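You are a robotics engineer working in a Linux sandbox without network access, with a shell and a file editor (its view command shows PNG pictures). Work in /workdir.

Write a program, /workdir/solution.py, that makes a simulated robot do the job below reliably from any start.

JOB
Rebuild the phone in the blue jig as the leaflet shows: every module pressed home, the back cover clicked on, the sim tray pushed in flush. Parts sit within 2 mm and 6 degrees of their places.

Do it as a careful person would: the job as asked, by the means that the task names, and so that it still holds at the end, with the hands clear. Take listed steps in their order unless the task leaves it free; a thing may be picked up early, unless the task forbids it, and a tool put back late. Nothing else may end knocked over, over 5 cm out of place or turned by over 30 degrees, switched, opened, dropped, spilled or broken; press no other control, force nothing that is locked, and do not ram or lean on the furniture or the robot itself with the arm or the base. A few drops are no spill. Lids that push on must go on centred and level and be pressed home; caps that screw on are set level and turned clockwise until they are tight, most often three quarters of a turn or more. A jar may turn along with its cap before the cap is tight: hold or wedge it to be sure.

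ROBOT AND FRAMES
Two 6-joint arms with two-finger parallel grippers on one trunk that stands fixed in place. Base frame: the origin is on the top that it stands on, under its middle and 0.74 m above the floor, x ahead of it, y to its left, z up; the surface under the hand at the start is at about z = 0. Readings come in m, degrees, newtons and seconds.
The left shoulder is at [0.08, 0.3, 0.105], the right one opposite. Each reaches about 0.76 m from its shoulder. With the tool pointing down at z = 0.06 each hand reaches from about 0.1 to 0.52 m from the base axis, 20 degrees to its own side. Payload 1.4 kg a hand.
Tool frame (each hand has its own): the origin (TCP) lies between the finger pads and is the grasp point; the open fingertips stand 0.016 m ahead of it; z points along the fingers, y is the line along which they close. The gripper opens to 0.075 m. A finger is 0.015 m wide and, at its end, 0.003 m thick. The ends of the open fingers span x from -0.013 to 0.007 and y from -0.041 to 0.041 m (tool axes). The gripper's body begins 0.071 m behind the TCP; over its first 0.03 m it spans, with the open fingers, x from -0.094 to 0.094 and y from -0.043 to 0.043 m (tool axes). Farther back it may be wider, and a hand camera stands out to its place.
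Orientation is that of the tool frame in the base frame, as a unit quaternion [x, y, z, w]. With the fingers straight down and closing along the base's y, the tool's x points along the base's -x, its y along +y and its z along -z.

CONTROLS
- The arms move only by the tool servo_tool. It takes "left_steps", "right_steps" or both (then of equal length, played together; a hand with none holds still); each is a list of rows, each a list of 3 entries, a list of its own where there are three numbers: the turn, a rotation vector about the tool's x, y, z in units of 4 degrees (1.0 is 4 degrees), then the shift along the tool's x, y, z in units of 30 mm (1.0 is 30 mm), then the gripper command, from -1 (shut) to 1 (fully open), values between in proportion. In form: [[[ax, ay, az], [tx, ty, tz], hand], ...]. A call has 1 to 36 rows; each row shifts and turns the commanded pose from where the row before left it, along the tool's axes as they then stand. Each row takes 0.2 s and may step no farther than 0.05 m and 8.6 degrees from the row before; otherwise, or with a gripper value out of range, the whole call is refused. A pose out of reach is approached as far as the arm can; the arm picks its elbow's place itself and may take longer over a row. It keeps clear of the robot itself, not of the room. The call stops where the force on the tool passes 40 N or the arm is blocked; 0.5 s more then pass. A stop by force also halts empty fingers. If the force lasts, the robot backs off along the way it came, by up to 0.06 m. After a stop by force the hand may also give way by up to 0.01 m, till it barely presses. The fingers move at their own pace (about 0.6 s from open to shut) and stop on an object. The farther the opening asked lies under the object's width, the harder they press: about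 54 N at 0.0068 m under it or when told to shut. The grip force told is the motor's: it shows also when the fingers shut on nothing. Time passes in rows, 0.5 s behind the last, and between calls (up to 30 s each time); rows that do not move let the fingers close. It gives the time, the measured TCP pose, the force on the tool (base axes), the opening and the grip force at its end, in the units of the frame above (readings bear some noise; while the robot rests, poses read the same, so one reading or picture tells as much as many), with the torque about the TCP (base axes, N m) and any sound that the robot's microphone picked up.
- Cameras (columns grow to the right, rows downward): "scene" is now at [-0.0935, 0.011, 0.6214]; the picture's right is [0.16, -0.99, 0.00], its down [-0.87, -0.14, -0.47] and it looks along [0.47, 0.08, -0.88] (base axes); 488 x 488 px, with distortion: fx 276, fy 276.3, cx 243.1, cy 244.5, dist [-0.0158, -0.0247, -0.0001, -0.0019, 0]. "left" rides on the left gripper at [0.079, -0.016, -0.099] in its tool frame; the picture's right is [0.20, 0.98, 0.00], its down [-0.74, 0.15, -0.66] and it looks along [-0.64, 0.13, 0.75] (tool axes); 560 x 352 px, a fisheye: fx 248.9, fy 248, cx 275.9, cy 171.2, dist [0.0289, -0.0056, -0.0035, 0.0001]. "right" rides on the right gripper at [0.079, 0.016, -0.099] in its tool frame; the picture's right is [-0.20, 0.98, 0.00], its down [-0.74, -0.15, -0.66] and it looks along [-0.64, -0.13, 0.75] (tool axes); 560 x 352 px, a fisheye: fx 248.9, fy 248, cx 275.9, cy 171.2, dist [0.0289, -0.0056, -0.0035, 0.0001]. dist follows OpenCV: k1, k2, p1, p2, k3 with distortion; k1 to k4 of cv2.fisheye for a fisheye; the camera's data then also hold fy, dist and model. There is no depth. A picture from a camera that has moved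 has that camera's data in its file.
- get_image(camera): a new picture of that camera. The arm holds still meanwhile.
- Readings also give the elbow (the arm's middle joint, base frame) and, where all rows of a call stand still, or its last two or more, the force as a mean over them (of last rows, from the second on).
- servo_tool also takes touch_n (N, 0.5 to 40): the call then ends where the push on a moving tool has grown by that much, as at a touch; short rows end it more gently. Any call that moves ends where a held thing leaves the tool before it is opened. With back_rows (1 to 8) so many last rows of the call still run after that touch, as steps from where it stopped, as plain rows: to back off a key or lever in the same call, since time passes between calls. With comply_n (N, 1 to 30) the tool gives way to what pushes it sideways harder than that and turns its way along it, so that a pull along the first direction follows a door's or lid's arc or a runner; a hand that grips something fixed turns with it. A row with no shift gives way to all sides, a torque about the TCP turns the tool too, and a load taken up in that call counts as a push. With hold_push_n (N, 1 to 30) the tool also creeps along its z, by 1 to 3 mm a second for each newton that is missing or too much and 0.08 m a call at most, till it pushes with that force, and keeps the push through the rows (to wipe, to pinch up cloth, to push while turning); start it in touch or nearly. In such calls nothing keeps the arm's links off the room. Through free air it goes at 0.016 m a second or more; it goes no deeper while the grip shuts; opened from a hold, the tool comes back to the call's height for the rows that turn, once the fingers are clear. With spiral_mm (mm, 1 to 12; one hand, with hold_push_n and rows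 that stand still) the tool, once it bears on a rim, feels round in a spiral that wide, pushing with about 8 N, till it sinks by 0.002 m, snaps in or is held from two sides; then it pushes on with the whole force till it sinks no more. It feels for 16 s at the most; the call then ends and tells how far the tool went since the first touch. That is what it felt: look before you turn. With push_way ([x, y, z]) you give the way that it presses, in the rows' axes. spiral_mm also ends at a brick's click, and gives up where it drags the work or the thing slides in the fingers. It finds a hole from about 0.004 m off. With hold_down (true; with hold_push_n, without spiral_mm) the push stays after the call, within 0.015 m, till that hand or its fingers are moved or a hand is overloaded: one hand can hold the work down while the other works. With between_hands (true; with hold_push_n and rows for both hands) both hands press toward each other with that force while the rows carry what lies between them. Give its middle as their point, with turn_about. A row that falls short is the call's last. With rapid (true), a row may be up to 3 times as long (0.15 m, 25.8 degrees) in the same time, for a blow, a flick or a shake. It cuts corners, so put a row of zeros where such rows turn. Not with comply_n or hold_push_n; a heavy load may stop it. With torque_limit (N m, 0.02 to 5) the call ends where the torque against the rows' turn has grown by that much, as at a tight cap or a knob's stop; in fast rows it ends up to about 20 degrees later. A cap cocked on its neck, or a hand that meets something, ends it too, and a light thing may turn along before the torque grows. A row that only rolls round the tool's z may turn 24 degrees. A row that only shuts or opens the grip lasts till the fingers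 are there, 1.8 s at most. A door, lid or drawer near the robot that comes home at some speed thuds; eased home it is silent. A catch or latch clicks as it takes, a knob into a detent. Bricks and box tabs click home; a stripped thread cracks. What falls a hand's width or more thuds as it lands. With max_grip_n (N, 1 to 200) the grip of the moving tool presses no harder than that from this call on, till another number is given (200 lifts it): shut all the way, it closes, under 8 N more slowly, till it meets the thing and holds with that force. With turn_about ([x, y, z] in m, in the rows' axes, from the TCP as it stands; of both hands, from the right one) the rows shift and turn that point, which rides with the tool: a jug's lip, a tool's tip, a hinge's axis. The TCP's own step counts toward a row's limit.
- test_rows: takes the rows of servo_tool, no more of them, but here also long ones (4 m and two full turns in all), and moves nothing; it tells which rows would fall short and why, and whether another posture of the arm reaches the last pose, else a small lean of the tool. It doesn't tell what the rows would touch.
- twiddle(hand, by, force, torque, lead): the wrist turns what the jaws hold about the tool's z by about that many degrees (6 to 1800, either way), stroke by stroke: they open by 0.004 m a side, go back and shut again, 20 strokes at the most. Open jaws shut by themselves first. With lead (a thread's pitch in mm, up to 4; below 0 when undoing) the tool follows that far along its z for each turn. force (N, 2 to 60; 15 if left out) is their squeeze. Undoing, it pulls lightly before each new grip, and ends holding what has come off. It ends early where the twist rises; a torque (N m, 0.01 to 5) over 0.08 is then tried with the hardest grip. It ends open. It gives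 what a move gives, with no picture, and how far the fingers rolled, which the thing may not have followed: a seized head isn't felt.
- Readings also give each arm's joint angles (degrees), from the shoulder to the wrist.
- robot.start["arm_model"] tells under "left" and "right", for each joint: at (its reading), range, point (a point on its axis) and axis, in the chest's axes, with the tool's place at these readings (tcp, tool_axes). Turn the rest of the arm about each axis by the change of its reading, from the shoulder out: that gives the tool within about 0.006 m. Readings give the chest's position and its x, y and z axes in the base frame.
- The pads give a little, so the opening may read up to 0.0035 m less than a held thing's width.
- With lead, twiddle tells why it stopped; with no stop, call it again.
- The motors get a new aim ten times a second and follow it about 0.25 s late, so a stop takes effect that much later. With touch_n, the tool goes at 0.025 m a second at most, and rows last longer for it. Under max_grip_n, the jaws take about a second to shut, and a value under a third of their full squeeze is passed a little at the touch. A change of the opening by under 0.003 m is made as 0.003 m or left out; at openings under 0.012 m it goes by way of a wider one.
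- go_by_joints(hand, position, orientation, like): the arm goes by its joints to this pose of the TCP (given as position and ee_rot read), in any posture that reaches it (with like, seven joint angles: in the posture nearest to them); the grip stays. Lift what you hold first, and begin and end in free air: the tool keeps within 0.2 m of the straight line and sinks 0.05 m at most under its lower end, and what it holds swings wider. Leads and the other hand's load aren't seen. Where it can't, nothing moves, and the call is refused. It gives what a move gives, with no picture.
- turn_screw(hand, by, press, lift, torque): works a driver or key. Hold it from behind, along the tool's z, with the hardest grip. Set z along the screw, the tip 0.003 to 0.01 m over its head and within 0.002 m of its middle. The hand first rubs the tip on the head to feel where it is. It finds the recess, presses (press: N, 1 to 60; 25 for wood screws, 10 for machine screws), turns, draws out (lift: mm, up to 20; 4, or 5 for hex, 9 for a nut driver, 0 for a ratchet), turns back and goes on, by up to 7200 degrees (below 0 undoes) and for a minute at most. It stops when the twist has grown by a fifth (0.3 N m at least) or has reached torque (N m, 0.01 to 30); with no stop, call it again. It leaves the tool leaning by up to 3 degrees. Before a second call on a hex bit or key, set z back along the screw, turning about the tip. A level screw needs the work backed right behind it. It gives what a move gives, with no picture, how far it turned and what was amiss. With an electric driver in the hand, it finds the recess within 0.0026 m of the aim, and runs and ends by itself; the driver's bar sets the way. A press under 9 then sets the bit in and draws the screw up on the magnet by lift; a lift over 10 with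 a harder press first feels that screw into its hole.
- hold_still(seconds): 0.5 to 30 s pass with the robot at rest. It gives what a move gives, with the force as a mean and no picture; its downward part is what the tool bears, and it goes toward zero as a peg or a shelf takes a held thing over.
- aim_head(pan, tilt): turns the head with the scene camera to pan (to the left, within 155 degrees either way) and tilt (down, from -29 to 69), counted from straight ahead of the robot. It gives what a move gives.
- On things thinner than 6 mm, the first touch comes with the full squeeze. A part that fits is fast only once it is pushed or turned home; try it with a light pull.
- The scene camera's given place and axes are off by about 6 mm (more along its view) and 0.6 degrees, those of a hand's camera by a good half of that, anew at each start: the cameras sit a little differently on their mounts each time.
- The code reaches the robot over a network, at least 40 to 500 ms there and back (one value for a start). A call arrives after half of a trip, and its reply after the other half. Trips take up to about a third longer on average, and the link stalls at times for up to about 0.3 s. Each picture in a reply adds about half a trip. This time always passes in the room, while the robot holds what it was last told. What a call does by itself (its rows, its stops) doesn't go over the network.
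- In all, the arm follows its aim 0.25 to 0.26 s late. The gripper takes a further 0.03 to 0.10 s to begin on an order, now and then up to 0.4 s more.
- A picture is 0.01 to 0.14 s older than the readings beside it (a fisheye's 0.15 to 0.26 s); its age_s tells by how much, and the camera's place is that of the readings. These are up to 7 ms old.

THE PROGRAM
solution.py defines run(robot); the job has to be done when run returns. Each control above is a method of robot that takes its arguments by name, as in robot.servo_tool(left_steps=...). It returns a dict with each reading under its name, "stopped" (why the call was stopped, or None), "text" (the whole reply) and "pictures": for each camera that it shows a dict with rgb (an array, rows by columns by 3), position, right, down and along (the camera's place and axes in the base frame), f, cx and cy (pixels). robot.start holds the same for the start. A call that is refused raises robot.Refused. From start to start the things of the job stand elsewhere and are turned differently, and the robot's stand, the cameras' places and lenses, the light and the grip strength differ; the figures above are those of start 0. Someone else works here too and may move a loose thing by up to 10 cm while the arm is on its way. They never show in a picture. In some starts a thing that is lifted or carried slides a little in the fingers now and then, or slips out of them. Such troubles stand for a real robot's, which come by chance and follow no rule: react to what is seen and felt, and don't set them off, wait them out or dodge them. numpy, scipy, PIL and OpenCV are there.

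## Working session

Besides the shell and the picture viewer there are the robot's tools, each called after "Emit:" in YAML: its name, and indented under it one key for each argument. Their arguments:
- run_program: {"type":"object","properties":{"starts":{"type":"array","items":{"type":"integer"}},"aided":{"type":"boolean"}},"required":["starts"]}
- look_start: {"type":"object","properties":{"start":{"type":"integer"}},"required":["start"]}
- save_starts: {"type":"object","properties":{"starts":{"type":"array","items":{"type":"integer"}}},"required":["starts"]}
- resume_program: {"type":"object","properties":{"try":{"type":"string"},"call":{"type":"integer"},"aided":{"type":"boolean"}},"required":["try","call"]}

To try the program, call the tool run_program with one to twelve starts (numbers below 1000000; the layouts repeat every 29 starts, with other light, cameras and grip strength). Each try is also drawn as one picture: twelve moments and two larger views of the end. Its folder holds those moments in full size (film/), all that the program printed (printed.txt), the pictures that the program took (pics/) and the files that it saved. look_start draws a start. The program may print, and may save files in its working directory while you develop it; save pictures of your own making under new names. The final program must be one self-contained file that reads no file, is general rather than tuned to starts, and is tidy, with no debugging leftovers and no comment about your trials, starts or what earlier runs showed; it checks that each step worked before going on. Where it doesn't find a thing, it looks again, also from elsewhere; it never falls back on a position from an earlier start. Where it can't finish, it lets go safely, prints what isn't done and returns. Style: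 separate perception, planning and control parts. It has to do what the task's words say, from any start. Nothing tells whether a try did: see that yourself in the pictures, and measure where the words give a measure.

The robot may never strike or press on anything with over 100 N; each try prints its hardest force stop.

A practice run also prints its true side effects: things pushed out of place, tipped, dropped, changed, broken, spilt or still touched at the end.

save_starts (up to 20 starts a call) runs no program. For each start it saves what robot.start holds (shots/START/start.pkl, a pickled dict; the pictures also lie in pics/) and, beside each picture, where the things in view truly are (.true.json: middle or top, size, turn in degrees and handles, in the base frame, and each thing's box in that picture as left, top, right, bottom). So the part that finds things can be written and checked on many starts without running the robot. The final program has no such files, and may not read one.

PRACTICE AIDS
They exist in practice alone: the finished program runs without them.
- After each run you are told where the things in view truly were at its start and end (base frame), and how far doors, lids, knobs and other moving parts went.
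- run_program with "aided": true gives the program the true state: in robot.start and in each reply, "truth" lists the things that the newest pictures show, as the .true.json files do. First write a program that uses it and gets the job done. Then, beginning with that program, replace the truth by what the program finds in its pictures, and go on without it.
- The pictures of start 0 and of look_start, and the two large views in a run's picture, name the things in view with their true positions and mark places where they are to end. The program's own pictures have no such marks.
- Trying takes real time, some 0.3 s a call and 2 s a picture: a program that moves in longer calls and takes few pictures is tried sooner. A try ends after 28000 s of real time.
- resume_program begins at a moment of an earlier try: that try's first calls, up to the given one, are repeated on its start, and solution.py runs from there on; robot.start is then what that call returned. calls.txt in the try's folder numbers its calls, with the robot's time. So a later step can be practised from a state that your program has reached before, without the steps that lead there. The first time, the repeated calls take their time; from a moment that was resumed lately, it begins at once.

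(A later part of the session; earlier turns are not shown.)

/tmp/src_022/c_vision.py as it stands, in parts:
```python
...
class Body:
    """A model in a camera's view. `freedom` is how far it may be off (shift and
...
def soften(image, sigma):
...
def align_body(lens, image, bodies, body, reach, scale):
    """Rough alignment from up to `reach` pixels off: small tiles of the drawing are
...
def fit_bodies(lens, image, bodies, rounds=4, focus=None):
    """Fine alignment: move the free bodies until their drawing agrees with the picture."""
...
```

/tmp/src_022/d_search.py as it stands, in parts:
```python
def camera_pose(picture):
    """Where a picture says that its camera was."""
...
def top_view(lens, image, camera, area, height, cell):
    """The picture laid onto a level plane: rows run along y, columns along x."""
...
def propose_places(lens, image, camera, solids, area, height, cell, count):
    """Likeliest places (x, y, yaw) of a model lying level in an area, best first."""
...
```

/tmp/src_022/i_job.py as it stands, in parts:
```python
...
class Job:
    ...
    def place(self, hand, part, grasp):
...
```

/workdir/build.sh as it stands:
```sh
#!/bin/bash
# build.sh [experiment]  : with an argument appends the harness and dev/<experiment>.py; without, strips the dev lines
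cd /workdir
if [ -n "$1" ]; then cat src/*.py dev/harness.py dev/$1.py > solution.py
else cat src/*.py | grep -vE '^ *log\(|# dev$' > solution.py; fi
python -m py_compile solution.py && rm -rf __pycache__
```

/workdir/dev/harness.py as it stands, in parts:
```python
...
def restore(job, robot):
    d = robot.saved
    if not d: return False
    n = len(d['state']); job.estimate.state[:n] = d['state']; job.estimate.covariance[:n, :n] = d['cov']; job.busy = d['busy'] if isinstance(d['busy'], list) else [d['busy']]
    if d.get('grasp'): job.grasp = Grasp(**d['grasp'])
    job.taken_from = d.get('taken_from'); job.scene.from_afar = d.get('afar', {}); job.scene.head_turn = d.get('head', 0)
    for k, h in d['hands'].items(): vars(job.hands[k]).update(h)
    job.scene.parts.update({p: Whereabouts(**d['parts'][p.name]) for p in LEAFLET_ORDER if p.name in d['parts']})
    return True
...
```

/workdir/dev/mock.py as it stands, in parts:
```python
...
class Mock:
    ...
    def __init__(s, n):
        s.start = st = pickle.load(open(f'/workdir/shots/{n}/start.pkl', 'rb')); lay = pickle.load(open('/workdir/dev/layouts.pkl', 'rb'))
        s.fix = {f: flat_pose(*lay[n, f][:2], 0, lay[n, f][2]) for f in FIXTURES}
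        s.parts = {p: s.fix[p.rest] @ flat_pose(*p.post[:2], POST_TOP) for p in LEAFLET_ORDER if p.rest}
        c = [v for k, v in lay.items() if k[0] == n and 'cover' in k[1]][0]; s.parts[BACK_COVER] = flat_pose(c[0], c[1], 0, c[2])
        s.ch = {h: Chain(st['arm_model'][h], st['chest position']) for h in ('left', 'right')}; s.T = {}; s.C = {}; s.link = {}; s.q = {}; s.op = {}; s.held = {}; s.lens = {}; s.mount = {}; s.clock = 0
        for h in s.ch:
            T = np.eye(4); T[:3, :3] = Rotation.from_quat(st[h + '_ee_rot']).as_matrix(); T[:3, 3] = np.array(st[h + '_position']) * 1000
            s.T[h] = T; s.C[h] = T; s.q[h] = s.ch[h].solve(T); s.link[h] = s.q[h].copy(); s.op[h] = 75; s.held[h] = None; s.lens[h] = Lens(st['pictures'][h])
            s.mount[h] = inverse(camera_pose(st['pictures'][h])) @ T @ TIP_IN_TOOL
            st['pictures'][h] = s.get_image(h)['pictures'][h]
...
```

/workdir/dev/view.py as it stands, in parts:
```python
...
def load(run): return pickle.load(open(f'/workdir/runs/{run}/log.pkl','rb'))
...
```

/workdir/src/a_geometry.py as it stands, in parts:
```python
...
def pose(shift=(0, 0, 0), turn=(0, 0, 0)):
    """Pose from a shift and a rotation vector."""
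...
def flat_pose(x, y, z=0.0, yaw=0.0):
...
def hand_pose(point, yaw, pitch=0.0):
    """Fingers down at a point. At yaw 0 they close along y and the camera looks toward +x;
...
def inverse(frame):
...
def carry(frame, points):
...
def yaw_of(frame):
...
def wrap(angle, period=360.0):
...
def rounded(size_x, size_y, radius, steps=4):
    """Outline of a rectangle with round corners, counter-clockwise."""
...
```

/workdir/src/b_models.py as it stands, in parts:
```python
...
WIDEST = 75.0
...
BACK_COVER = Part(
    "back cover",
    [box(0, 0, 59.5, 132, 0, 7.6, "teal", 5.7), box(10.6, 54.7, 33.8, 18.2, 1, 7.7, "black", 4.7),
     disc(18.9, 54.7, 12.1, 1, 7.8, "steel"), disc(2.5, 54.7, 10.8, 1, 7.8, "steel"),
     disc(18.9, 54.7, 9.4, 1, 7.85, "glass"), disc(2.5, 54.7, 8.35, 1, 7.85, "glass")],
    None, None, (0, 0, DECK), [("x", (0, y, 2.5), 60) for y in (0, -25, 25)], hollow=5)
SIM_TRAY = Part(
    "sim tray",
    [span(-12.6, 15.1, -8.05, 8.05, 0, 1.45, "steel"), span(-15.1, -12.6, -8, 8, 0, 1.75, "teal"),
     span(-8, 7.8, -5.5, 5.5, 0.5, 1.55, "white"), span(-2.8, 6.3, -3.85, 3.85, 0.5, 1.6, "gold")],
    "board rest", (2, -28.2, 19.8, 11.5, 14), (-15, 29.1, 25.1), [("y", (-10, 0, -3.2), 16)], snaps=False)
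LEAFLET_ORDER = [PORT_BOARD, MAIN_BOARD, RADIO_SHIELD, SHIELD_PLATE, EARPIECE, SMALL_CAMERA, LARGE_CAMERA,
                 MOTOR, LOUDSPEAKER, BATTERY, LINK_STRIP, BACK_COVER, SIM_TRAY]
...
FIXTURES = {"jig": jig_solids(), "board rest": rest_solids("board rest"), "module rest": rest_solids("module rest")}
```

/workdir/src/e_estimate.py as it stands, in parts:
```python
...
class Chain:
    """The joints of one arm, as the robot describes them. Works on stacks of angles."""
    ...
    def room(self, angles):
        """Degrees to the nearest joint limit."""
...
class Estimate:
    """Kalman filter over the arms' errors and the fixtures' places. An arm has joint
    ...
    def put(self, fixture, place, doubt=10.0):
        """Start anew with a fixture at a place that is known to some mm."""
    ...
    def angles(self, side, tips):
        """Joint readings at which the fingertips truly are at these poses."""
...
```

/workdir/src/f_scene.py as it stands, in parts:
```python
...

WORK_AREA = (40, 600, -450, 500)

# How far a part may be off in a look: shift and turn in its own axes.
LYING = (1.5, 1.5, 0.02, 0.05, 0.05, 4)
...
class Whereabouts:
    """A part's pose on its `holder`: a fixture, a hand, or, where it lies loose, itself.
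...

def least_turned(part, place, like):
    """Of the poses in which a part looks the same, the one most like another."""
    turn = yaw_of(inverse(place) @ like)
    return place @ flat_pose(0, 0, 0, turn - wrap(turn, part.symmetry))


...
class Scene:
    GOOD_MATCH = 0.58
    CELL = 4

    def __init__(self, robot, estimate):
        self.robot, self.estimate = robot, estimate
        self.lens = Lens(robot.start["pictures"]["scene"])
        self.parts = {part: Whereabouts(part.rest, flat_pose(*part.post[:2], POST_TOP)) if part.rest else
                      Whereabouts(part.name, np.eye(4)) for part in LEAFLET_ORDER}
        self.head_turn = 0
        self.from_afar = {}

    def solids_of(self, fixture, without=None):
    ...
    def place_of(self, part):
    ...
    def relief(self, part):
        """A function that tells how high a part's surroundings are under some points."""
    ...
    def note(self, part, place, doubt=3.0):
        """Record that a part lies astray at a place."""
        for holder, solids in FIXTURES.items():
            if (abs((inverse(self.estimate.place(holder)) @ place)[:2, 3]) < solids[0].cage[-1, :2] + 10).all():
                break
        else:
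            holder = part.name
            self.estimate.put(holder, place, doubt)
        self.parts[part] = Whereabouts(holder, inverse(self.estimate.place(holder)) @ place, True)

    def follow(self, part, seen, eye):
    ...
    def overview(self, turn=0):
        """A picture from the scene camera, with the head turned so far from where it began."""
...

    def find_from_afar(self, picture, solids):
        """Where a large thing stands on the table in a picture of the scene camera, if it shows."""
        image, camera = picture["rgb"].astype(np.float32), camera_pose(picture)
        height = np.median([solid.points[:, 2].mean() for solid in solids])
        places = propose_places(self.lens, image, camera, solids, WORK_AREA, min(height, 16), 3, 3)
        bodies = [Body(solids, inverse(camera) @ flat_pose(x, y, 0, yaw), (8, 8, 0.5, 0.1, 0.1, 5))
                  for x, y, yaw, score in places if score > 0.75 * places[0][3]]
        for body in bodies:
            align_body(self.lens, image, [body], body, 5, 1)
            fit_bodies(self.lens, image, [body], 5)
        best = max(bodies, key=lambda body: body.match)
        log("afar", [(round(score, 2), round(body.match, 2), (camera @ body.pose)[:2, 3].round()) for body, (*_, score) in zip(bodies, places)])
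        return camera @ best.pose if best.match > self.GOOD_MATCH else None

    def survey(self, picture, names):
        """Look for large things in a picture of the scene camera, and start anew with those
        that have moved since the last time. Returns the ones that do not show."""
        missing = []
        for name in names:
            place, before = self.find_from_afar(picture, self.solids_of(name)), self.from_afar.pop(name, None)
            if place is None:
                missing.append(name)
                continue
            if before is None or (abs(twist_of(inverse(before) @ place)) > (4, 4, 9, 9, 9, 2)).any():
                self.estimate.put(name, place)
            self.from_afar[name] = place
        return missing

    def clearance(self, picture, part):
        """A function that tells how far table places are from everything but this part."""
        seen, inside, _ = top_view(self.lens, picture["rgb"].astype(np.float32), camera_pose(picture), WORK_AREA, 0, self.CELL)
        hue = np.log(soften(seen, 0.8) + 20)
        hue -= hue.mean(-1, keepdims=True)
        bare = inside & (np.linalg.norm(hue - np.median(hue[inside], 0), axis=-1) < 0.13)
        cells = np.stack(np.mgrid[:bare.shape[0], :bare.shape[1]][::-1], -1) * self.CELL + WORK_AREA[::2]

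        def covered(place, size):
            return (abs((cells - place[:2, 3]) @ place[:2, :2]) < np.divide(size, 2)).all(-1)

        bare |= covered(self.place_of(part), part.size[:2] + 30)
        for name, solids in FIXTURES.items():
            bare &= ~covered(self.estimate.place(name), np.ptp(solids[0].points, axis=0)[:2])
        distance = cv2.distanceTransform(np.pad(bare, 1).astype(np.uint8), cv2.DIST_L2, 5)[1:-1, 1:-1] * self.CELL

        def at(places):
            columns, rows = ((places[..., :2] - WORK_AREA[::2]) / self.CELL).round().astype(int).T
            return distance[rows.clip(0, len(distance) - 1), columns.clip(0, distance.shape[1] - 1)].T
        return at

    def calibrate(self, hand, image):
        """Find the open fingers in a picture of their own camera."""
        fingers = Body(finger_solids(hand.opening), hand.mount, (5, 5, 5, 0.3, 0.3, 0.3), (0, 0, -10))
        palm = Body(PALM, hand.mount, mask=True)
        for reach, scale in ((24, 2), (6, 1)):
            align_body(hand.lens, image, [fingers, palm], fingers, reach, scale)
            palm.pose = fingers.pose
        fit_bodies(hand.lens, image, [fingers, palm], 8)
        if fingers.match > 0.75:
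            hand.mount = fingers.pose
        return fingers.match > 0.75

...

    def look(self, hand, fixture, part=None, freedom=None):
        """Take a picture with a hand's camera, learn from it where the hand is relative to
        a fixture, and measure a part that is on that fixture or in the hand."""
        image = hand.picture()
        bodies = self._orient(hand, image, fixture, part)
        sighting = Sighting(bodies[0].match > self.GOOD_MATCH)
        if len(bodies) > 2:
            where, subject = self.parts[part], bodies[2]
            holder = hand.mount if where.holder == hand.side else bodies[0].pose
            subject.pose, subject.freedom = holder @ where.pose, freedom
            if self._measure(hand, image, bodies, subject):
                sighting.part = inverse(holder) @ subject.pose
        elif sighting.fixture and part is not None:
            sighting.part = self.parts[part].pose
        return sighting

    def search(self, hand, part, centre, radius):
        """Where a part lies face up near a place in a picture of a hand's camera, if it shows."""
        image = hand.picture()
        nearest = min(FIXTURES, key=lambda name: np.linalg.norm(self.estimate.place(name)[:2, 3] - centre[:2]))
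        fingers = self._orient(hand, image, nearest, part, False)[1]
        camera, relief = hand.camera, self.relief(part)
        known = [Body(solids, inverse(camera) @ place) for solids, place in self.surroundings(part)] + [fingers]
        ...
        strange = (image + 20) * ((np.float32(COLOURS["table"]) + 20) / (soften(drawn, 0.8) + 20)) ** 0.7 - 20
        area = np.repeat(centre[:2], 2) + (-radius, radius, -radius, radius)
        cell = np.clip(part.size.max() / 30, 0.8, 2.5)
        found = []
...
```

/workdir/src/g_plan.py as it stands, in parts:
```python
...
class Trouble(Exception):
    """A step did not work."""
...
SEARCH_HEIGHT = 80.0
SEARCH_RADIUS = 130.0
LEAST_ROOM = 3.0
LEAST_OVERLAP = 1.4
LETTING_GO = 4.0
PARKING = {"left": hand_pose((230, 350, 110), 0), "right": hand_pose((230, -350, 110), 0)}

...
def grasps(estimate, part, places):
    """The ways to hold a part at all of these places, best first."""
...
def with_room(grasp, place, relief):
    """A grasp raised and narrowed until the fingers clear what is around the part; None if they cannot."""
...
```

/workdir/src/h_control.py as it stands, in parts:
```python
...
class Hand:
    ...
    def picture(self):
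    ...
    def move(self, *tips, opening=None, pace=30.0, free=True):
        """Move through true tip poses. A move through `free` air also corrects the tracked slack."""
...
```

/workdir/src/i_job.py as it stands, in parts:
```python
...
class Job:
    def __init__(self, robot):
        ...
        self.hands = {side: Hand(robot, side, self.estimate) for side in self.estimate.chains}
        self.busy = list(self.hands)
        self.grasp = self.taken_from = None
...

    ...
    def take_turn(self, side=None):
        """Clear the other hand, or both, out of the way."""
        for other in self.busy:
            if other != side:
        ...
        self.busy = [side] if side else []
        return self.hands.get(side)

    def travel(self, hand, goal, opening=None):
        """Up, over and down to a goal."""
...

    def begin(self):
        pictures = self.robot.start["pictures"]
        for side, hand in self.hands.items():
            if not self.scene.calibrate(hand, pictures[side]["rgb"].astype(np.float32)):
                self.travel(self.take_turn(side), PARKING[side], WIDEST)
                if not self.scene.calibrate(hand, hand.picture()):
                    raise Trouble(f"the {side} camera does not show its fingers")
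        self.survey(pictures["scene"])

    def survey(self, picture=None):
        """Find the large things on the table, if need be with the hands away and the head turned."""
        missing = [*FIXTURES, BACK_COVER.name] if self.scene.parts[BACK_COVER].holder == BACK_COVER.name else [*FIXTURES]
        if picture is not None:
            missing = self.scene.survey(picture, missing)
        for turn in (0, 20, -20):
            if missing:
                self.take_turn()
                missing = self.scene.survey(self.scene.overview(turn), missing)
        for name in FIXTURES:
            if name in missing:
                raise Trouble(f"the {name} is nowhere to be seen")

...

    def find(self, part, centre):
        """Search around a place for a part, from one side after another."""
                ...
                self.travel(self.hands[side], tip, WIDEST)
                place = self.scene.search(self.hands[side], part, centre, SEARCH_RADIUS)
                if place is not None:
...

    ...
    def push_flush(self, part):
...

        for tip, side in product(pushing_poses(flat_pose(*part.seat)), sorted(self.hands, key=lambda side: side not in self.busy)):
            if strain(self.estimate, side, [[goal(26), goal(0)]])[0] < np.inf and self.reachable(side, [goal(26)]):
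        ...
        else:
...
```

View /workdir/pics/a.png

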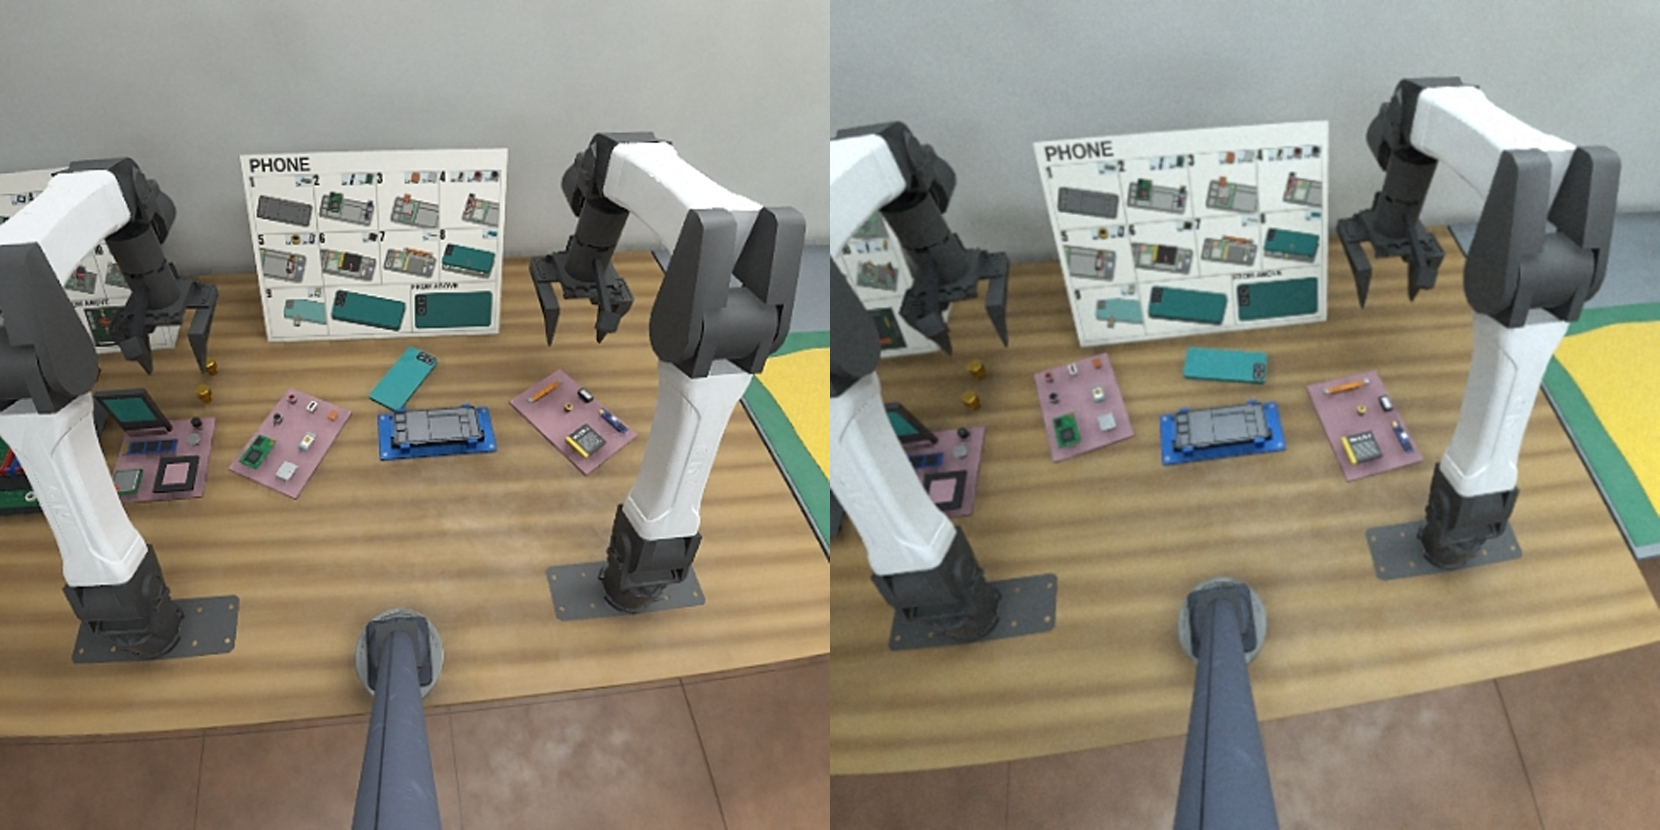

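```bash
cd /workdir && cat > dev/t39.py <<'EOF'
from core import *
import pickle
def log(*a): pass
st=pickle.load(open('/workdir/shots/14/start.pkl','rb'))
E=Estimate({s:Chain(st['arm_model'][s],st['chest position']) for s in ('left','right')})
print(E.chains['left'].limits.T)
for p in ((230,350,110),(230,330,150),(230,330,140),(250,330,150),(397,297,150),(397,297,135)):
    for pitch in (0,15):
        a=E.angles('left',hand_pose(p,0,pitch)); print(p,pitch,a,E.chains['left'].room(a))
EOF
cd dev && OMP_NUM_THREADS=1 python t39.py
```

```text
[[-148.  -88.    2.  -88.    2. -118.]
 [ 173.  118.  175.   88.  178.  118.]]
(230, 350, 110) 0 [-13.19 -11.61 114.63  76.98  90.   -13.19] 11.018846036002515
(230, 350, 110) 15 [-16.9  -26.34 123.75  68.21  85.69 -16.36] 19.78653194041445
(230, 330, 150) 0 [ -8.   -11.61 105.5   86.11  90.    -8.  ] 1.888162657742896
(230, 330, 150) 15 [-10.33 -25.8  114.24  76.8   87.34  -9.99] 11.197462060907185
(230, 330, 140) 0 [ -8.   -11.94 108.05  83.89  90.    -8.  ] 4.114393311967774
(230, 330, 140) 15 [-10.33 -26.35 116.87  74.72  87.34  -9.99] 13.28116806723898
(250, 330, 150) 0 [ -7.33  -7.36 102.    85.37  90.    -7.33] 2.6305872118300044
(250, 330, 150) 15 [ -9.23 -21.62 111.87  74.93  87.62  -8.92] 13.066610890766128
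(397, 297, 150) 0 [ 0.45 26.2  62.65 91.16 90.    0.45] -3.1573847823680694
(397, 297, 150) 15 [ 0.52  9.59 84.14 71.28 90.14  0.5 ] 16.723128033903265
(397, 297, 135) 0 [ 0.45 25.26 67.51 87.23 90.    0.45] 0.7733592316653244
(397, 297, 135) 15 [ 0.52  9.1  88.15 67.75 90.14  0.5 ] 20.249766681878924
```

```bash
cd /workdir && python - <<'EOF'
def sub(path, a, b, n=1):
    s=open(path).read(); assert a in s, (path, a); open(path,'w').write(s.replace(a,b,n))
sub('src/g_plan.py','''PARKING = {"left": hand_pose((230, 350, 110), 0), "right": hand_pose((230, -350, 110), 0)}''','''PARKING = {"left": hand_pose((245, 330, 145), 0, 15), "right": hand_pose((245, -330, 145), 0, 15)}''')
sub('src/i_job.py','''        for side, hand in self.hands.items():
            if not self.scene.calibrate(hand, pictures[side]["rgb"].astype(np.float32)):
''','''        for side, hand in self.hands.items():
            hand.move(pose((*(hand.tip - PARKING[side])[:2, 3], 0)) @ PARKING[side])
        for side, hand in self.hands.items():
            if not self.scene.calibrate(hand, pictures[side]["rgb"].astype(np.float32)):
''')
EOF
cat > dev/t40.py <<'EOF'
from core import *
import pickle
LOGS=[]
def log(*a): LOGS.append(a)
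lay=pickle.load(open('/workdir/dev/layouts.pkl','rb'))
class R: pass
for n in map(int,sys.argv[1:]):
    r=R(); r.start=pickle.load(open(f'/workdir/shots/{n}/start.pkl','rb'))
    job=Job(r); LOGS.clear()
    miss=job.scene.survey(r.start['pictures']['scene'],[*FIXTURES,'back cover'])
    errs=[]
    for name in [*FIXTURES,'back cover']:
        t=[v for k,v in lay.items() if k[0]==n and name in k[1]][0]; P=job.estimate.place(name)
        errs.append('%s %.0f/%.0f'%(name[:3],np.linalg.norm(P[:2,3]-t[:2]),wrap(yaw_of(P)-t[2])))
        job.estimate.put(name,flat_pose(t[0],t[1],0,t[2]))
    out=[]
    for part in LEAFLET_ORDER:
        here,seat=job.scene.place_of(part),job.seat(part)
        if part is SIM_TRAY: seat=seat@pose((-40,0,0))
        rel=job.scene.relief(part); g=next(filter(None,(with_room(w,here,rel) for w in grasps(job.estimate,part,[here,seat]))),None)
        if g is None: out.append(part.name[:4]+':NONE')
        elif g.kind or g.cost>6 or g.opening<g.width+8: out.append('%s:k%d c%.0f op%.0f sp%.1f'%(part.name[:7],g.kind,g.cost,g.opening-g.width,g.spare))
        job.scene.parts[part]=Whereabouts('jig',flat_pose(*part.seat))
    print(n,miss,errs,[[float(x[1]) for x in l[1]] for l in LOGS][3],out,flush=True)
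EOF
cd dev; (OMP_NUM_THREADS=1 python t40.py 0 1 2 3 4 5 6 7 8 9 > /tmp/o1 2>&1 &  OMP_NUM_THREADS=1 python t40.py 10 11 12 13 14 15 16 17 18 19 > /tmp/o2 2>&1; wait); cat /tmp/o1 /tmp/o2
```

```text
Traceback (most recent call last):
  File "/workdir/dev/t40.py", line 10, in <module>
    miss=job.scene.survey(r.start['pictures']['scene'],[*FIXTURES,'back cover'])
  File "/workdir/src/f_scene.py", line 141, in survey
    place, before = self.find_from_afar(picture, self.solids_of(name)), self.from_afar.pop(name, None)
                    ~~~~~~~~~~~~~~~~~~~^^^^^^^^^^^^^^^^^^^^^^^^^^^^^^^
  File "/workdir/src/f_scene.py", line 133, in find_from_afar
    log("afar", [(round(score, 2), round(body.match, 2), (camera @ body.pose)[:2, 3].round()) for body, (*_, score) in zip(bodies, places)])
    ^^^
NameError: name 'log' is not defined
Traceback (most recent call last):
  File "/workdir/dev/t40.py", line 10, in <module>
    miss=job.scene.survey(r.start['pictures']['scene'],[*FIXTURES,'back cover'])
  File "/workdir/src/f_scene.py", line 141, in survey
    place, before = self.find_from_afar(picture, self.solids_of(name)), self.from_afar.pop(name, None)
                    ~~~~~~~~~~~~~~~~~~~^^^^^^^^^^^^^^^^^^^^^^^^^^^^^^^
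  File "/workdir/src/f_scene.py", line 133, in find_from_afar
    log("afar", [(round(score, 2), round(body.match, 2), (camera @ body.pose)[:2, 3].round()) for body, (*_, score) in zip(bodies, places)])
    ^^^
NameError: name 'log' is not defined
```

```bash
cd /workdir/dev && cat >> core.py <<'EOF'
LOGS=[]
def log(*a): LOGS.append(a)
EOF
sed -i '/^LOGS=\[\]/d; /^def log/d' t40.py; (OMP_NUM_THREADS=1 python t40.py 0 1 2 3 4 5 6 7 8 9 > /tmp/o1 2>&1 &  OMP_NUM_THREADS=1 python t40.py 10 11 12 13 14 15 16 17 18 19 > /tmp/o2 2>&1; wait); cat /tmp/o1 /tmp/o2
```

```text
Traceback (most recent call last):
  File "/workdir/dev/t40.py", line 11, in <module>
    t=[v for k,v in lay.items() if k[0]==n and name in k[1]][0]; P=job.estimate.place(name)
      ~~~~~~~~~~~~~~~~~~~~~~~~~~~~~~~~~~~~~~~~~~~~~~~~~~~~~~^^^
IndexError: list index out of range
Traceback (most recent call last):
  File "/workdir/dev/t40.py", line 11, in <module>
    t=[v for k,v in lay.items() if k[0]==n and name in k[1]][0]; P=job.estimate.place(name)
      ~~~~~~~~~~~~~~~~~~~~~~~~~~~~~~~~~~~~~~~~~~~~~~~~~~~~~~^^^
IndexError: list index out of range
```

```bash
cd /workdir/dev && sed -i 's/and name in k\[1\]\]/and name.replace("back ","") in k[1]]/' t40.py; (OMP_NUM_THREADS=1 python t40.py 0 1 2 3 4 5 6 7 8 9 > /tmp/o1 2>&1 &  OMP_NUM_THREADS=1 python t40.py 10 11 12 13 14 15 16 17 18 19 > /tmp/o2 2>&1; wait); cat /tmp/o1 /tmp/o2
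```

```text
0 [] ['jig 0/0', 'boa 0/-0', 'mod 0/0', 'bac 0/0'] [0.88, 0.86] ['back co:k0 c7 op14 sp3.7']
1 [] ['jig 0/0', 'boa 0/0', 'mod 0/0', 'bac 0/-0'] [0.93, 0.9] ['back co:k0 c9 op14 sp3.7']
2 [] ['jig 0/0', 'boa 0/0', 'mod 0/0', 'bac 0/-0'] [0.89, 0.87] ['back:NONE']
3 [] ['jig 0/0', 'boa 0/-0', 'mod 0/-0', 'bac 0/0'] [0.85, 0.82, 0.65] []
4 [] ['jig 0/0', 'boa 0/-0', 'mod 0/0', 'bac 0/-0'] [0.9, 0.88] ['back co:k1 c20 op14 sp3.7']
5 [] ['jig 0/0', 'boa 0/0', 'mod 0/0', 'bac 0/-0'] [0.93, 0.9] ['battery:k0 c8 op12 sp1.8', 'link st:k0 c10 op9 sp1.4', 'back co:k1 c24 op14 sp3.7']
6 [] ['jig 0/0', 'boa 0/-0', 'mod 0/0', 'bac 0/0'] [0.9, 0.88] []
7 [] ['jig 0/0', 'boa 0/0', 'mod 0/0', 'bac 0/0'] [0.9, 0.87] ['port bo:k0 c8 op9 sp1.4', 'vibrati:k0 c10 op9 sp1.6', 'loudspe:k0 c8 op9 sp1.8', 'link st:k0 c17 op9 sp1.4']
8 [] ['jig 0/0', 'boa 0/-0', 'mod 0/-0', 'bac 0/-0'] [0.84, 0.81] ['back:NONE']
9 [] ['jig 0/0', 'boa 0/-0', 'mod 0/0', 'bac 0/0'] [0.87, 0.81, 0.66] ['battery:k0 c8 op12 sp1.8', 'link st:k0 c9 op9 sp1.4']
10 [] ['jig 0/0', 'boa 0/0', 'mod 0/0', 'bac 0/0'] [0.91, 0.91] ['back:NONE']
11 [] ['jig 0/0', 'boa 0/-0', 'mod 0/0', 'bac 0/-0'] [0.85, 0.82, 0.82] ['port bo:k0 c9 op9 sp1.4', 'vibrati:k0 c12 op9 sp1.6', 'loudspe:k0 c10 op9 sp1.8', 'battery:k0 c8 op12 sp1.8', 'link st:k0 c14 op9 sp1.4', 'back co:k0 c8 op14 sp3.7']
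12 [] ['jig 0/0', 'boa 0/0', 'mod 0/0', 'bac 0/0'] [0.93, 0.9] []
13 [] ['jig 0/0', 'boa 0/-0', 'mod 0/0', 'bac 0/-0'] [0.88, 0.85] []
14 [] ['jig 0/0', 'boa 0/0', 'mod 0/0', 'bac 0/-0'] [0.81, 0.78] ['radio s:k0 c7 op9 sp1.4', 'back co:k0 c11 op14 sp3.7']
15 [] ['jig 0/0', 'boa 0/-0', 'mod 0/0', 'bac 0/0'] [0.82, 0.78] []
16 [] ['jig 0/0', 'boa 0/-0', 'mod 0/-0', 'bac 0/0'] [0.83, 0.64] []
17 [] ['jig 0/0', 'boa 0/-0', 'mod 0/-0', 'bac 0/0'] [0.89, 0.86] ['link st:k0 c9 op9 sp1.4']
18 [] ['jig 0/0', 'boa 0/-0', 'mod 0/-0', 'bac 0/-0'] [0.77, 0.66] []
19 [] ['jig 0/0', 'boa 0/-0', 'mod 0/-0', 'bac 0/0'] [0.83, 0.8, 0.69] []
```

```bash
cd /workdir/dev && cat > t41.py <<'EOF'
from core import *
import pickle,json,glob
class R: pass
for n in map(int,sys.argv[1:]):
    r=R(); r.start=pickle.load(open(f'/workdir/shots/{n}/start.pkl','rb'))
    d=json.load(open(glob.glob(f'/workdir/shots/{n}/pics/*scene*.true.json')[0])); things=d if isinstance(d,list) else d.get('things',d.get('truth'))
    job=Job(r); LOGS.clear()
    miss=job.scene.survey(r.start['pictures']['scene'],[*FIXTURES,'back cover'])
    t=[t for t in things if 'back cover' in t['name']][0]; P=job.estimate.place('back cover')
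    print(n,(P[:2,3]-np.array(t['centre'][:2])*1000).round(),round(wrap(yaw_of(P)-t['yaw']-90)),' | '.join(' '.join('%.2f/%.2f'%x[:2] for x in l[1]) for l in LOGS),flush=True)
EOF
(OMP_NUM_THREADS=1 python t41.py 0 1 2 3 4 5 6 7 8 9 > /tmp/o1 2>&1 &  OMP_NUM_THREADS=1 python t41.py 10 11 12 13 14 15 16 17 18 19 > /tmp/o2 2>&1; wait); cat /tmp/o1 /tmp/o2
```

```text
0 [-10.   7.] 0 0.63/0.86 0.63/0.78 | 0.66/0.86 | 0.53/0.84 | 0.77/0.88 0.67/0.86
1 [11.  3.] 0 0.59/0.89 0.59/0.84 | 0.66/0.90 | 0.53/0.87 | 0.74/0.93 0.64/0.90
2 [-4. -4.] 0 0.60/0.86 0.60/0.78 | 0.66/0.88 | 0.46/0.85 | 0.74/0.89 0.64/0.87
3 [-4. -2.] -1 0.59/0.87 0.59/0.81 | 0.65/0.88 | 0.58/0.88 | 0.50/0.85 0.44/0.82 0.42/0.65
4 [15. -6.] -1 0.63/0.89 0.63/0.81 | 0.66/0.87 | 0.51/0.82 | 0.72/0.90 0.62/0.88
5 [2. 1.] 1 0.59/0.88 0.59/0.82 | 0.59/0.85 | 0.47/0.89 | 0.73/0.93 0.63/0.90
6 [6. 4.] 0 0.61/0.87 0.61/0.81 | 0.67/0.89 | 0.47/0.84 | 0.76/0.90 0.65/0.88
7 [ 4. -6.] 1 0.62/0.87 0.62/0.80 | 0.52/0.79 | 0.51/0.83 | 0.73/0.90 0.63/0.87
8 [4. 0.] 0 0.58/0.87 0.58/0.78 | 0.65/0.87 | 0.52/0.82 | 0.54/0.84 0.49/0.81
9 [-7.  4.] 0 0.59/0.88 0.59/0.80 | 0.61/0.86 | 0.55/0.86 | 0.77/0.87 0.68/0.81 0.59/0.66
10 [2. 4.] 1 0.58/0.88 0.58/0.82 | 0.63/0.90 | 0.53/0.85 | 0.74/0.91 0.64/0.91
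11 [1. 6.] 0 0.55/0.83 0.55/0.77 | 0.57/0.86 | 0.48/0.85 | 0.75/0.85 0.65/0.82 0.59/0.82
12 [-7.  7.] -1 0.59/0.89 0.59/0.82 | 0.63/0.90 | 0.52/0.87 | 0.75/0.93 0.64/0.90
13 [6. 9.] -1 0.59/0.86 0.59/0.78 | 0.66/0.85 | 0.52/0.82 | 0.72/0.88 0.62/0.85
14 [4. 5.] 0 0.56/0.82 0.56/0.73 | 0.63/0.83 | 0.48/0.81 | 0.73/0.81 0.63/0.78
15 [ 6. -2.] 0 0.56/0.83 0.56/0.77 | 0.65/0.86 | 0.48/0.83 | 0.64/0.82 0.55/0.78
16 [10. -4.] 0 0.59/0.86 0.59/0.78 | 0.56/0.72 | 0.41/0.80 | 0.64/0.83 0.58/0.64
17 [ 2. -4.] -1 0.58/0.86 0.58/0.77 | 0.36/0.61 | 0.46/0.86 | 0.76/0.89 0.67/0.86
18 [-2.  0.] 1 0.60/0.85 0.59/0.79 | 0.63/0.80 | 0.50/0.79 | 0.62/0.77 0.52/0.66
19 [11.  5.] 0 0.62/0.85 0.62/0.77 | 0.65/0.89 | 0.46/0.85 | 0.72/0.83 0.61/0.80 0.56/0.69
```

```bash
cd /workdir/dev && python - <<'EOF'
import pickle,numpy as np
lay=pickle.load(open('layouts.pkl','rb'))
for n in range(20):
    print(n,'  '.join('%s(%d,%d,%d)'%(k[1][:3],*v[:3]) for k,v in lay.items() if k[0]==n))
EOF
```

```text
0 jig(209,77,0)  boa(264,257,0)  mod(196,-113,-1)  cov(303,99,173)
1 jig(329,22,0)  boa(357,256,1)  mod(348,-192,15)  cov(426,38,0)
2 jig(315,16,0)  boa(235,215,3)  mod(215,-194,13)  cov(436,-32,148)
3 jig(315,15,0)  boa(296,192,7)  mod(348,-201,3)  cov(173,-83,5)
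4 jig(280,-33,0)  boa(364,175,13)  mod(265,-249,7)  cov(406,-56,166)
5 jig(320,69,0)  boa(314,305,-16)  mod(239,-130,20)  cov(426,22,177)
6 jig(274,23,0)  boa(237,227,19)  mod(195,-161,17)  cov(420,143,7)
7 jig(320,112,0)  boa(334,336,-33)  mod(359,-42,3)  cov(446,116,144)
8 jig(321,20,0)  boa(220,180,6)  mod(334,-172,-4)  cov(129,-65,158)
9 jig(312,73,0)  boa(284,291,-8)  mod(395,-89,9)  cov(435,155,93)
10 jig(321,22,0)  boa(331,188,-11)  mod(281,-179,-24)  cov(425,-3,178)
11 jig(321,125,0)  boa(349,279,-5)  mod(288,-97,17)  cov(437,67,109)
12 jig(311,26,0)  boa(279,258,-16)  mod(319,-199,-7)  cov(410,88,10)
13 jig(324,28,0)  boa(256,248,-18)  mod(380,-181,26)  cov(434,90,15)
14 jig(324,-74,0)  boa(329,147,-28)  mod(332,-294,31)  cov(437,-33,-126)
15 jig(322,-33,0)  boa(300,172,2)  mod(330,-188,-4)  cov(175,35,-84)
16 jig(278,65,0)  boa(246,286,-10)  mod(203,-98,-8)  cov(121,111,-98)
17 jig(272,115,0)  boa(283,344,-15)  mod(246,-96,19)  cov(383,73,-39)
18 jig(319,22,0)  boa(281,261,6)  mod(210,-197,-10)  cov(160,23,104)
19 jig(230,23,0)  boa(230,216,-16)  mod(223,-172,4)  cov(343,-26,121)
```

```bash
cd /workdir && python - <<'EOF'
import re
def sub(path, a, b, n=1):
    s=open(path).read(); assert a in s, (path, a); open(path,'w').write(s.replace(a,b,n))
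s=open('src/f_scene.py').read()
a=s.index("    def find_from_afar("); b=s.index("    def survey(")
s=s[:a]+'''    def bare_table(self, picture):
        """Which cells of the work area show nothing but the table in a picture of the scene camera."""
        seen, inside, _ = top_view(self.lens, picture["rgb"].astype(np.float32), camera_pose(picture), WORK_AREA, 0, CELL)
        hue = np.log(soften(seen, 0.8) + 20)
        hue -= hue.mean(-1, keepdims=True)
        return inside & (np.linalg.norm(hue - np.median(hue[inside], 0), axis=-1) < 0.13)

    def find_from_afar(self, picture, solids):
        """Where a large thing stands in a picture of the scene camera, if it shows.
        Unlike its likeness on the leaflet, it has bare table around it."""
        image, camera, bare = picture["rgb"].astype(np.float32), camera_pose(picture), self.bare_table(picture)
        height = np.median([solid.points[:, 2].mean() for solid in solids])
        around = np.pad(rounded(*np.ptp(solids[0].points, axis=0)[:2] + 36, 30, 8), ((0, 0), (0, 1)))
        found = []
        for x, y, yaw, score in propose_places(self.lens, image, camera, solids, WORK_AREA, min(height, 16), 3, 4):
            log("ring", round(score, 2), x, y, cell_values(bare, carry(flat_pose(x, y, 0, yaw), around)).mean())
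            if score > 0.3 and cell_values(bare, carry(flat_pose(x, y, 0, yaw), around)).mean() > 0.25:
                body = Body(solids, inverse(camera) @ flat_pose(x, y, 0, yaw), (8, 8, 0.5, 0.1, 0.1, 5))
                align_body(self.lens, image, [body], body, 5, 1)
                fit_bodies(self.lens, image, [body], 5)
                log("afar", round(score, 2), round(body.match, 2), (camera @ body.pose)[:2, 3].round())
                if body.match > 0.65:
                    found.append((score + body.match, camera @ body.pose))
        return max(found, key=lambda entry: entry[0])[1] if found else None

'''+s[b:]
a=s.index("    def clearance("); b=s.index("    def calibrate(")
s=s[:a]+'''    def clearance(self, picture, part):
        """A function that tells how far table places are from everything but this part."""
        bare = self.bare_table(picture)
        cells = np.stack(np.mgrid[:bare.shape[0], :bare.shape[1]][::-1], -1) * CELL + WORK_AREA[::2]

        def covered(place, size):
            return (abs((cells - place[:2, 3]) @ place[:2, :2]) < np.divide(size, 2)).all(-1)

        bare |= covered(self.place_of(part), part.size[:2] + 30)
        for name, solids in FIXTURES.items():
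            bare &= ~covered(self.estimate.place(name), np.ptp(solids[0].points, axis=0)[:2])
        distance = cv2.distanceTransform(np.pad(bare, 1).astype(np.uint8), cv2.DIST_L2, 5)[1:-1, 1:-1] * CELL
        return lambda places: cell_values(distance, places)

'''+s[b:]
s=s.replace("    CELL = 4\n","").replace("WORK_AREA = (40, 600, -450, 500)\n","WORK_AREA = (40, 600, -450, 500)\nCELL = 4\n")
s=s.replace('''def least_turned(''','''def cell_values(chart, places):
    """What a chart of the work area's cells holds at some places."""
    cells = ((places[..., :2] - WORK_AREA[::2]) / CELL).round().astype(int).clip(0, np.subtract(chart.shape[::-1], 1))
    return chart[cells[..., 1], cells[..., 0]]


def least_turned(''')
open('src/f_scene.py','w').write(s)
s=open('src/i_job.py').read()
a=s.index("    def begin("); b=s.index("    def look(self, hand, fixture, part=None")
s=s[:a]+'''    def begin(self):
        """Lift the hands over whatever stands near them, and get to know them and the table."""
        for side, hand in self.hands.items():
            hand.move(pose((*(hand.tip - PARKING[side])[:2, 3], 0)) @ PARKING[side], PARKING[side], opening=WIDEST)
            first = self.robot.start["pictures"][side]["rgb"].astype(np.float32)
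            if not (self.scene.calibrate(hand, first) or self.scene.calibrate(hand, hand.picture())):
                raise Trouble(f"the {side} camera does not show its fingers")
        self.survey()

    def survey(self):
        """With the hands away, find the large things on the table, if need be with the head turned."""
        self.take_turn()
        missing = [*FIXTURES] + [BACK_COVER.name] * (self.scene.parts[BACK_COVER].holder == BACK_COVER.name)
        for turn in (0, 20, -20):
            missing = self.scene.survey(self.scene.overview(turn), missing)
            if not missing:
                return
        if missing != [BACK_COVER.name]:
            raise Trouble(f"the {missing[0]} is nowhere to be seen")

'''+s[b:]
s=s.replace("self.busy = list(self.hands)","self.busy = None")
a=s.index("        for other in self.busy:"); b=s.index("        return self.hands.get(side)")
s=s[:a]+'''        if self.busy not in (side, None):
            self.travel(self.hands[self.busy], PARKING[self.busy])
        self.busy = side
'''+s[b:]
s=s.replace("key=lambda side: side not in self.busy","key=lambda side: side != self.busy")
open('src/i_job.py','w').write(s)
sub('dev/harness.py',"job.busy = d['busy'] if isinstance(d['busy'], list) else [d['busy']]","job.busy = (d['busy'] or [None])[0] if isinstance(d['busy'], list) else d['busy']")
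sub('dev/t41.py',"' | '.join(' '.join('%.2f/%.2f'%x[:2] for x in l[1]) for l in LOGS)","' '.join('[%.2f r%.2f x%d]'%(l[1],l[4],l[2]) if l[0]=='ring' else 'm%.2f'%l[2] for l in LOGS if l[1]>0.3)")
EOF
cd dev; (OMP_NUM_THREADS=1 python t41.py 0 3 5 7 8 9 > /tmp/o1 2>&1 &  OMP_NUM_THREADS=1 python t41.py 10 11 14 16 17 19 > /tmp/o2 2>&1; wait); cat /tmp/o1 /tmp/o2
```

```text
0 [-10.   7.] 0 [0.63 r1.00 x205] m0.86 [0.63 r1.00 x205] m0.78 [0.37 r0.88 x250] m0.37 [0.37 r0.88 x250] m0.35 [0.66 r1.00 x262] m0.86 [0.53 r1.00 x193] m0.84 [0.77 r0.84 x304] m0.88 [0.67 r0.84 x304] m0.86 [0.56 r0.59 x307] m0.73 [0.48 r0.00 x478]
3 [-4. -2.] -1 [0.59 r1.00 x310] m0.87 [0.59 r1.00 x310] m0.81 [0.34 r0.94 x355] m0.38 [0.34 r0.94 x355] m0.36 [0.65 r1.00 x295] m0.88 [0.34 r0.50 x196] m0.63 [0.58 r1.00 x346] m0.88 [0.50 r1.00 x175] m0.85 [0.44 r1.00 x175] m0.82 [0.42 r0.00 x568] [0.40 r0.56 x301] m0.51
5 [2. 1.] 1 [0.59 r1.00 x316] m0.88 [0.59 r1.00 x316] m0.82 [0.37 r0.53 x361] m0.49 [0.37 r0.53 x361] m0.46 [0.59 r0.78 x313] m0.85 [0.47 r1.00 x238] m0.89 [0.73 r1.00 x427] m0.93 [0.63 r1.00 x427] m0.90 [0.54 r0.78 x427] m0.80 [0.46 r0.00 x565]
7 [ 4. -6.] 1 [0.62 r0.78 x316] m0.87 [0.62 r0.78 x316] m0.80 [0.34 r0.66 x361] m0.38 [0.34 r0.66 x361] m0.39 [0.52 r0.75 x334] m0.79 [0.51 r0.97 x358] m0.83 [0.73 r0.94 x448] m0.90 [0.63 r0.88 x448] m0.87 [0.52 r0.78 x460] m0.74 [0.43 r0.41 x307] m0.51
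8 [4. 0.] 0 [0.58 r0.94 x316] m0.87 [0.58 r0.94 x316] m0.78 [0.33 r0.97 x361] m0.36 [0.32 r0.97 x361] m0.38 [0.65 r0.97 x220] m0.87 [0.32 r0.50 x118] m0.44 [0.52 r1.00 x331] m0.82 [0.54 r1.00 x130] m0.84 [0.49 r1.00 x127] m0.81 [0.40 r0.56 x307] m0.48 [0.40 r0.00 x544]
9 [-7.  4.] 0 [0.59 r1.00 x307] m0.88 [0.59 r1.00 x307] m0.80 [0.32 r0.81 x352] m0.39 [0.32 r0.81 x352] m0.40 [0.61 r0.81 x283] m0.86 [0.55 r1.00 x391] m0.86 [0.32 r0.47 x508] m0.53 [0.77 r0.88 x436] m0.87 [0.68 r0.88 x436] m0.81 [0.59 r0.56 x457] m0.66 [0.49 r0.53 x412] m0.87
10 [2. 4.] 1 [0.58 r0.88 x316] m0.88 [0.58 r0.88 x316] m0.82 [0.38 r0.75 x361] m0.50 [0.38 r0.75 x361] m0.46 [0.63 r1.00 x328] m0.90 [0.32 r0.56 x244] m0.51 [0.31 r0.91 x346] m0.35 [0.53 r1.00 x277] m0.85 [0.74 r1.00 x427] m0.91 [0.64 r1.00 x427] m0.91 [0.53 r0.75 x427] m0.78 [0.44 r0.78 x427] m0.77
11 [1. 6.] 0 [0.55 r0.69 x316] m0.83 [0.55 r0.69 x316] m0.77 [0.32 r0.88 x361] m0.43 [0.32 r0.88 x361] m0.42 [0.57 r1.00 x346] m0.86 [0.48 r1.00 x283] m0.85 [0.75 r0.78 x439] m0.85 [0.65 r0.75 x436] m0.82 [0.59 r0.59 x457] m0.82 [0.46 r0.59 x460] m0.85
14 [4. 5.] 0 [0.56 r0.97 x319] m0.82 [0.56 r0.97 x319] m0.73 [0.33 r0.88 x364] m0.35 [0.33 r0.88 x364] m0.36 [0.63 r1.00 x328] m0.83 [0.48 r1.00 x331] m0.81 [0.73 r0.75 x439] m0.81 [0.63 r0.75 x436] m0.78 [0.46 r0.59 x460] m0.56 [0.44 r0.53 x412] m0.52
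16 [10. -4.] 0 [0.59 r1.00 x274] m0.86 [0.59 r1.00 x274] m0.78 [0.31 r0.81 x319] m0.28 [0.31 r0.81 x319] m0.29 [0.56 r0.72 x247] m0.72 [0.41 r1.00 x199] m0.80 [0.64 r1.00 x121] m0.83 [0.58 r1.00 x124] m0.64 [0.47 r0.81 x100] m0.52 [0.44 r0.00 x517]
17 [ 2. -4.] -1 [0.58 r0.97 x268] m0.86 [0.58 r0.97 x268] m0.77 [0.35 r0.78 x313] m0.39 [0.35 r0.78 x313] m0.40 [0.36 r0.72 x283] m0.61 [0.46 r1.00 x241] m0.86 [0.76 r0.78 x385] m0.89 [0.67 r0.78 x385] m0.86 [0.46 r0.50 x403] m0.71 [0.45 r0.72 x367] m0.69
19 [11.  5.] 0 [0.62 r0.97 x226] m0.85 [0.62 r0.97 x226] m0.77 [0.32 r0.81 x271] m0.38 [0.32 r0.81 x271] m0.39 [0.65 r1.00 x229] m0.89 [0.46 r1.00 x220] m0.85 [0.72 r0.75 x343] m0.83 [0.61 r0.75 x343] m0.80 [0.56 r0.62 x364] m0.69 [0.48 r0.00 x511]
```

```bash
cd /workdir && python - <<'EOF'
def sub(path, a, b, n=1):
    s=open(path).read(); assert a in s, (path, a); open(path,'w').write(s.replace(a,b,n))
f='src/f_scene.py'
sub(f,'''    def find_from_afar(self, picture, solids):
        """Where a large thing stands in a picture of the scene camera, if it shows.
        Unlike its likeness on the leaflet, it has bare table around it."""
''','''    def find_from_afar(self, picture, solids, before=None):
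        """Where a large thing stands in a picture of the scene camera, if it shows: near where it
        stood `before`, or anywhere. Unlike its likeness on the leaflet, it has bare table around it."""
        area = WORK_AREA if before is None else square(before[:3, 3], SEARCH_RADIUS)
''')
sub(f,"solids, WORK_AREA, min(height, 16), 3, 4):\n            log(\"ring\", round(score, 2), x, y, cell_values(bare, carry(flat_pose(x, y, 0, yaw), around)).mean())\n","solids, area, min(height, 16), 3, 3):\n")
sub(f,'''                if body.match > 0.65:
                    found.append((score + body.match, camera @ body.pose))
''','''                if body.match > 0.7:
                    unturned = before is not None and abs(wrap(yaw - yaw_of(before))) < 60
                    found.append((score + body.match + 0.1 * unturned, camera @ body.pose))
''')
sub(f,'''            place, before = self.find_from_afar(picture, self.solids_of(name)), self.from_afar.pop(name, None)
''','''            before = self.from_afar.pop(name, None)
            place = self.find_from_afar(picture, self.solids_of(name), before)
''')
sub(f,"CELL = 4\n","CELL = 4\nSEARCH_RADIUS = 130.0\n")
sub('src/g_plan.py',"SEARCH_RADIUS = 130.0\n","")
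sub(f,"def cell_values(",'''def square(centre, radius):
    return np.repeat(centre[:2], 2) + (-radius, radius, -radius, radius)


def cell_values(''')
sub(f,"        area = np.repeat(centre[:2], 2) + (-radius, radius, -radius, radius)\n","        area = square(centre, SEARCH_RADIUS)\n")
sub(f,"def search(self, hand, part, centre, radius):","def search(self, hand, part, centre):")
sub(f,"            self.estimate.put(holder, place, doubt)\n","            self.estimate.put(holder, place, doubt)\n            self.from_afar.pop(holder, None)\n")
f='src/i_job.py'
sub(f,"part, centre, SEARCH_RADIUS)","part, centre)")
sub(f,'''        missing = [*FIXTURES] + [BACK_COVER.name] * (self.scene.parts[BACK_COVER].holder == BACK_COVER.name)
''','''        in_use = {"jig", *(where.holder for where in self.scene.parts.values())}
        missing = [name for name in (*FIXTURES, BACK_COVER.name) if name in in_use]
''')
EOF
./build.sh exp12 && OMP_NUM_THREADS=1 timeout 100 python dev/mock.py 3; grep -E "^(== @[0-9]+ (pick|find|set|end)|TROUBLE|STOP|ADOPT|pushed|afar)" /tmp/mock/log.txt | cut -c1-150 | head -24
```

```text
afar 0.59 0.87 [315.  16.]
afar 0.59 0.81 [316.  16.]
afar 0.34 0.38 [360.  61.]
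afar 0.65 0.88 [296. 192.]
afar 0.34 0.63 [198. 240.]
afar 0.58 0.88 [ 348. -201.]
afar 0.5 0.85 [174. -83.]
afar 0.44 0.82 [173. -83.]
== @4 pick port board right yaw 0 pitch 0 cost 0.4 wall 6
== @35 pick main board left yaw 0 pitch 0 cost 0.3 wall 11
== @64 pick radio shield left yaw 0 pitch 0 cost 0.6 wall 16
== @94 pick shield plate left yaw 0 pitch 0 cost 0.0 wall 19
== @123 pick earpiece left yaw 0 pitch 0 cost 0.0 wall 22
== @154 pick small camera left yaw 0 pitch 0 cost 0.0 wall 26
== @184 pick large camera left yaw 0 pitch 0 cost 0.2 wall 29
== @214 pick vibration motor right yaw 0 pitch 0 cost 1.1 wall 32
== @245 pick loudspeaker right yaw 0 pitch 0 cost 0.3 wall 36
== @275 pick battery right yaw 90 pitch 0 cost 2.3 wall 39
== @306 pick link strip right yaw 90 pitch 0 cost 3.1 wall 43
== @336 pick back cover right yaw 90 pitch 0 cost 3.2 wall 47
== @367 pick sim tray left yaw 0 pitch 30 cost 0.0 wall 53
pushed [ 5.25 -0.54  1.89] -5.2535645124191745
pushed [ 5.24 -0.52  1.87] -5.244913115947377
TROUBLE sim tray the sim tray does not go in flush
```

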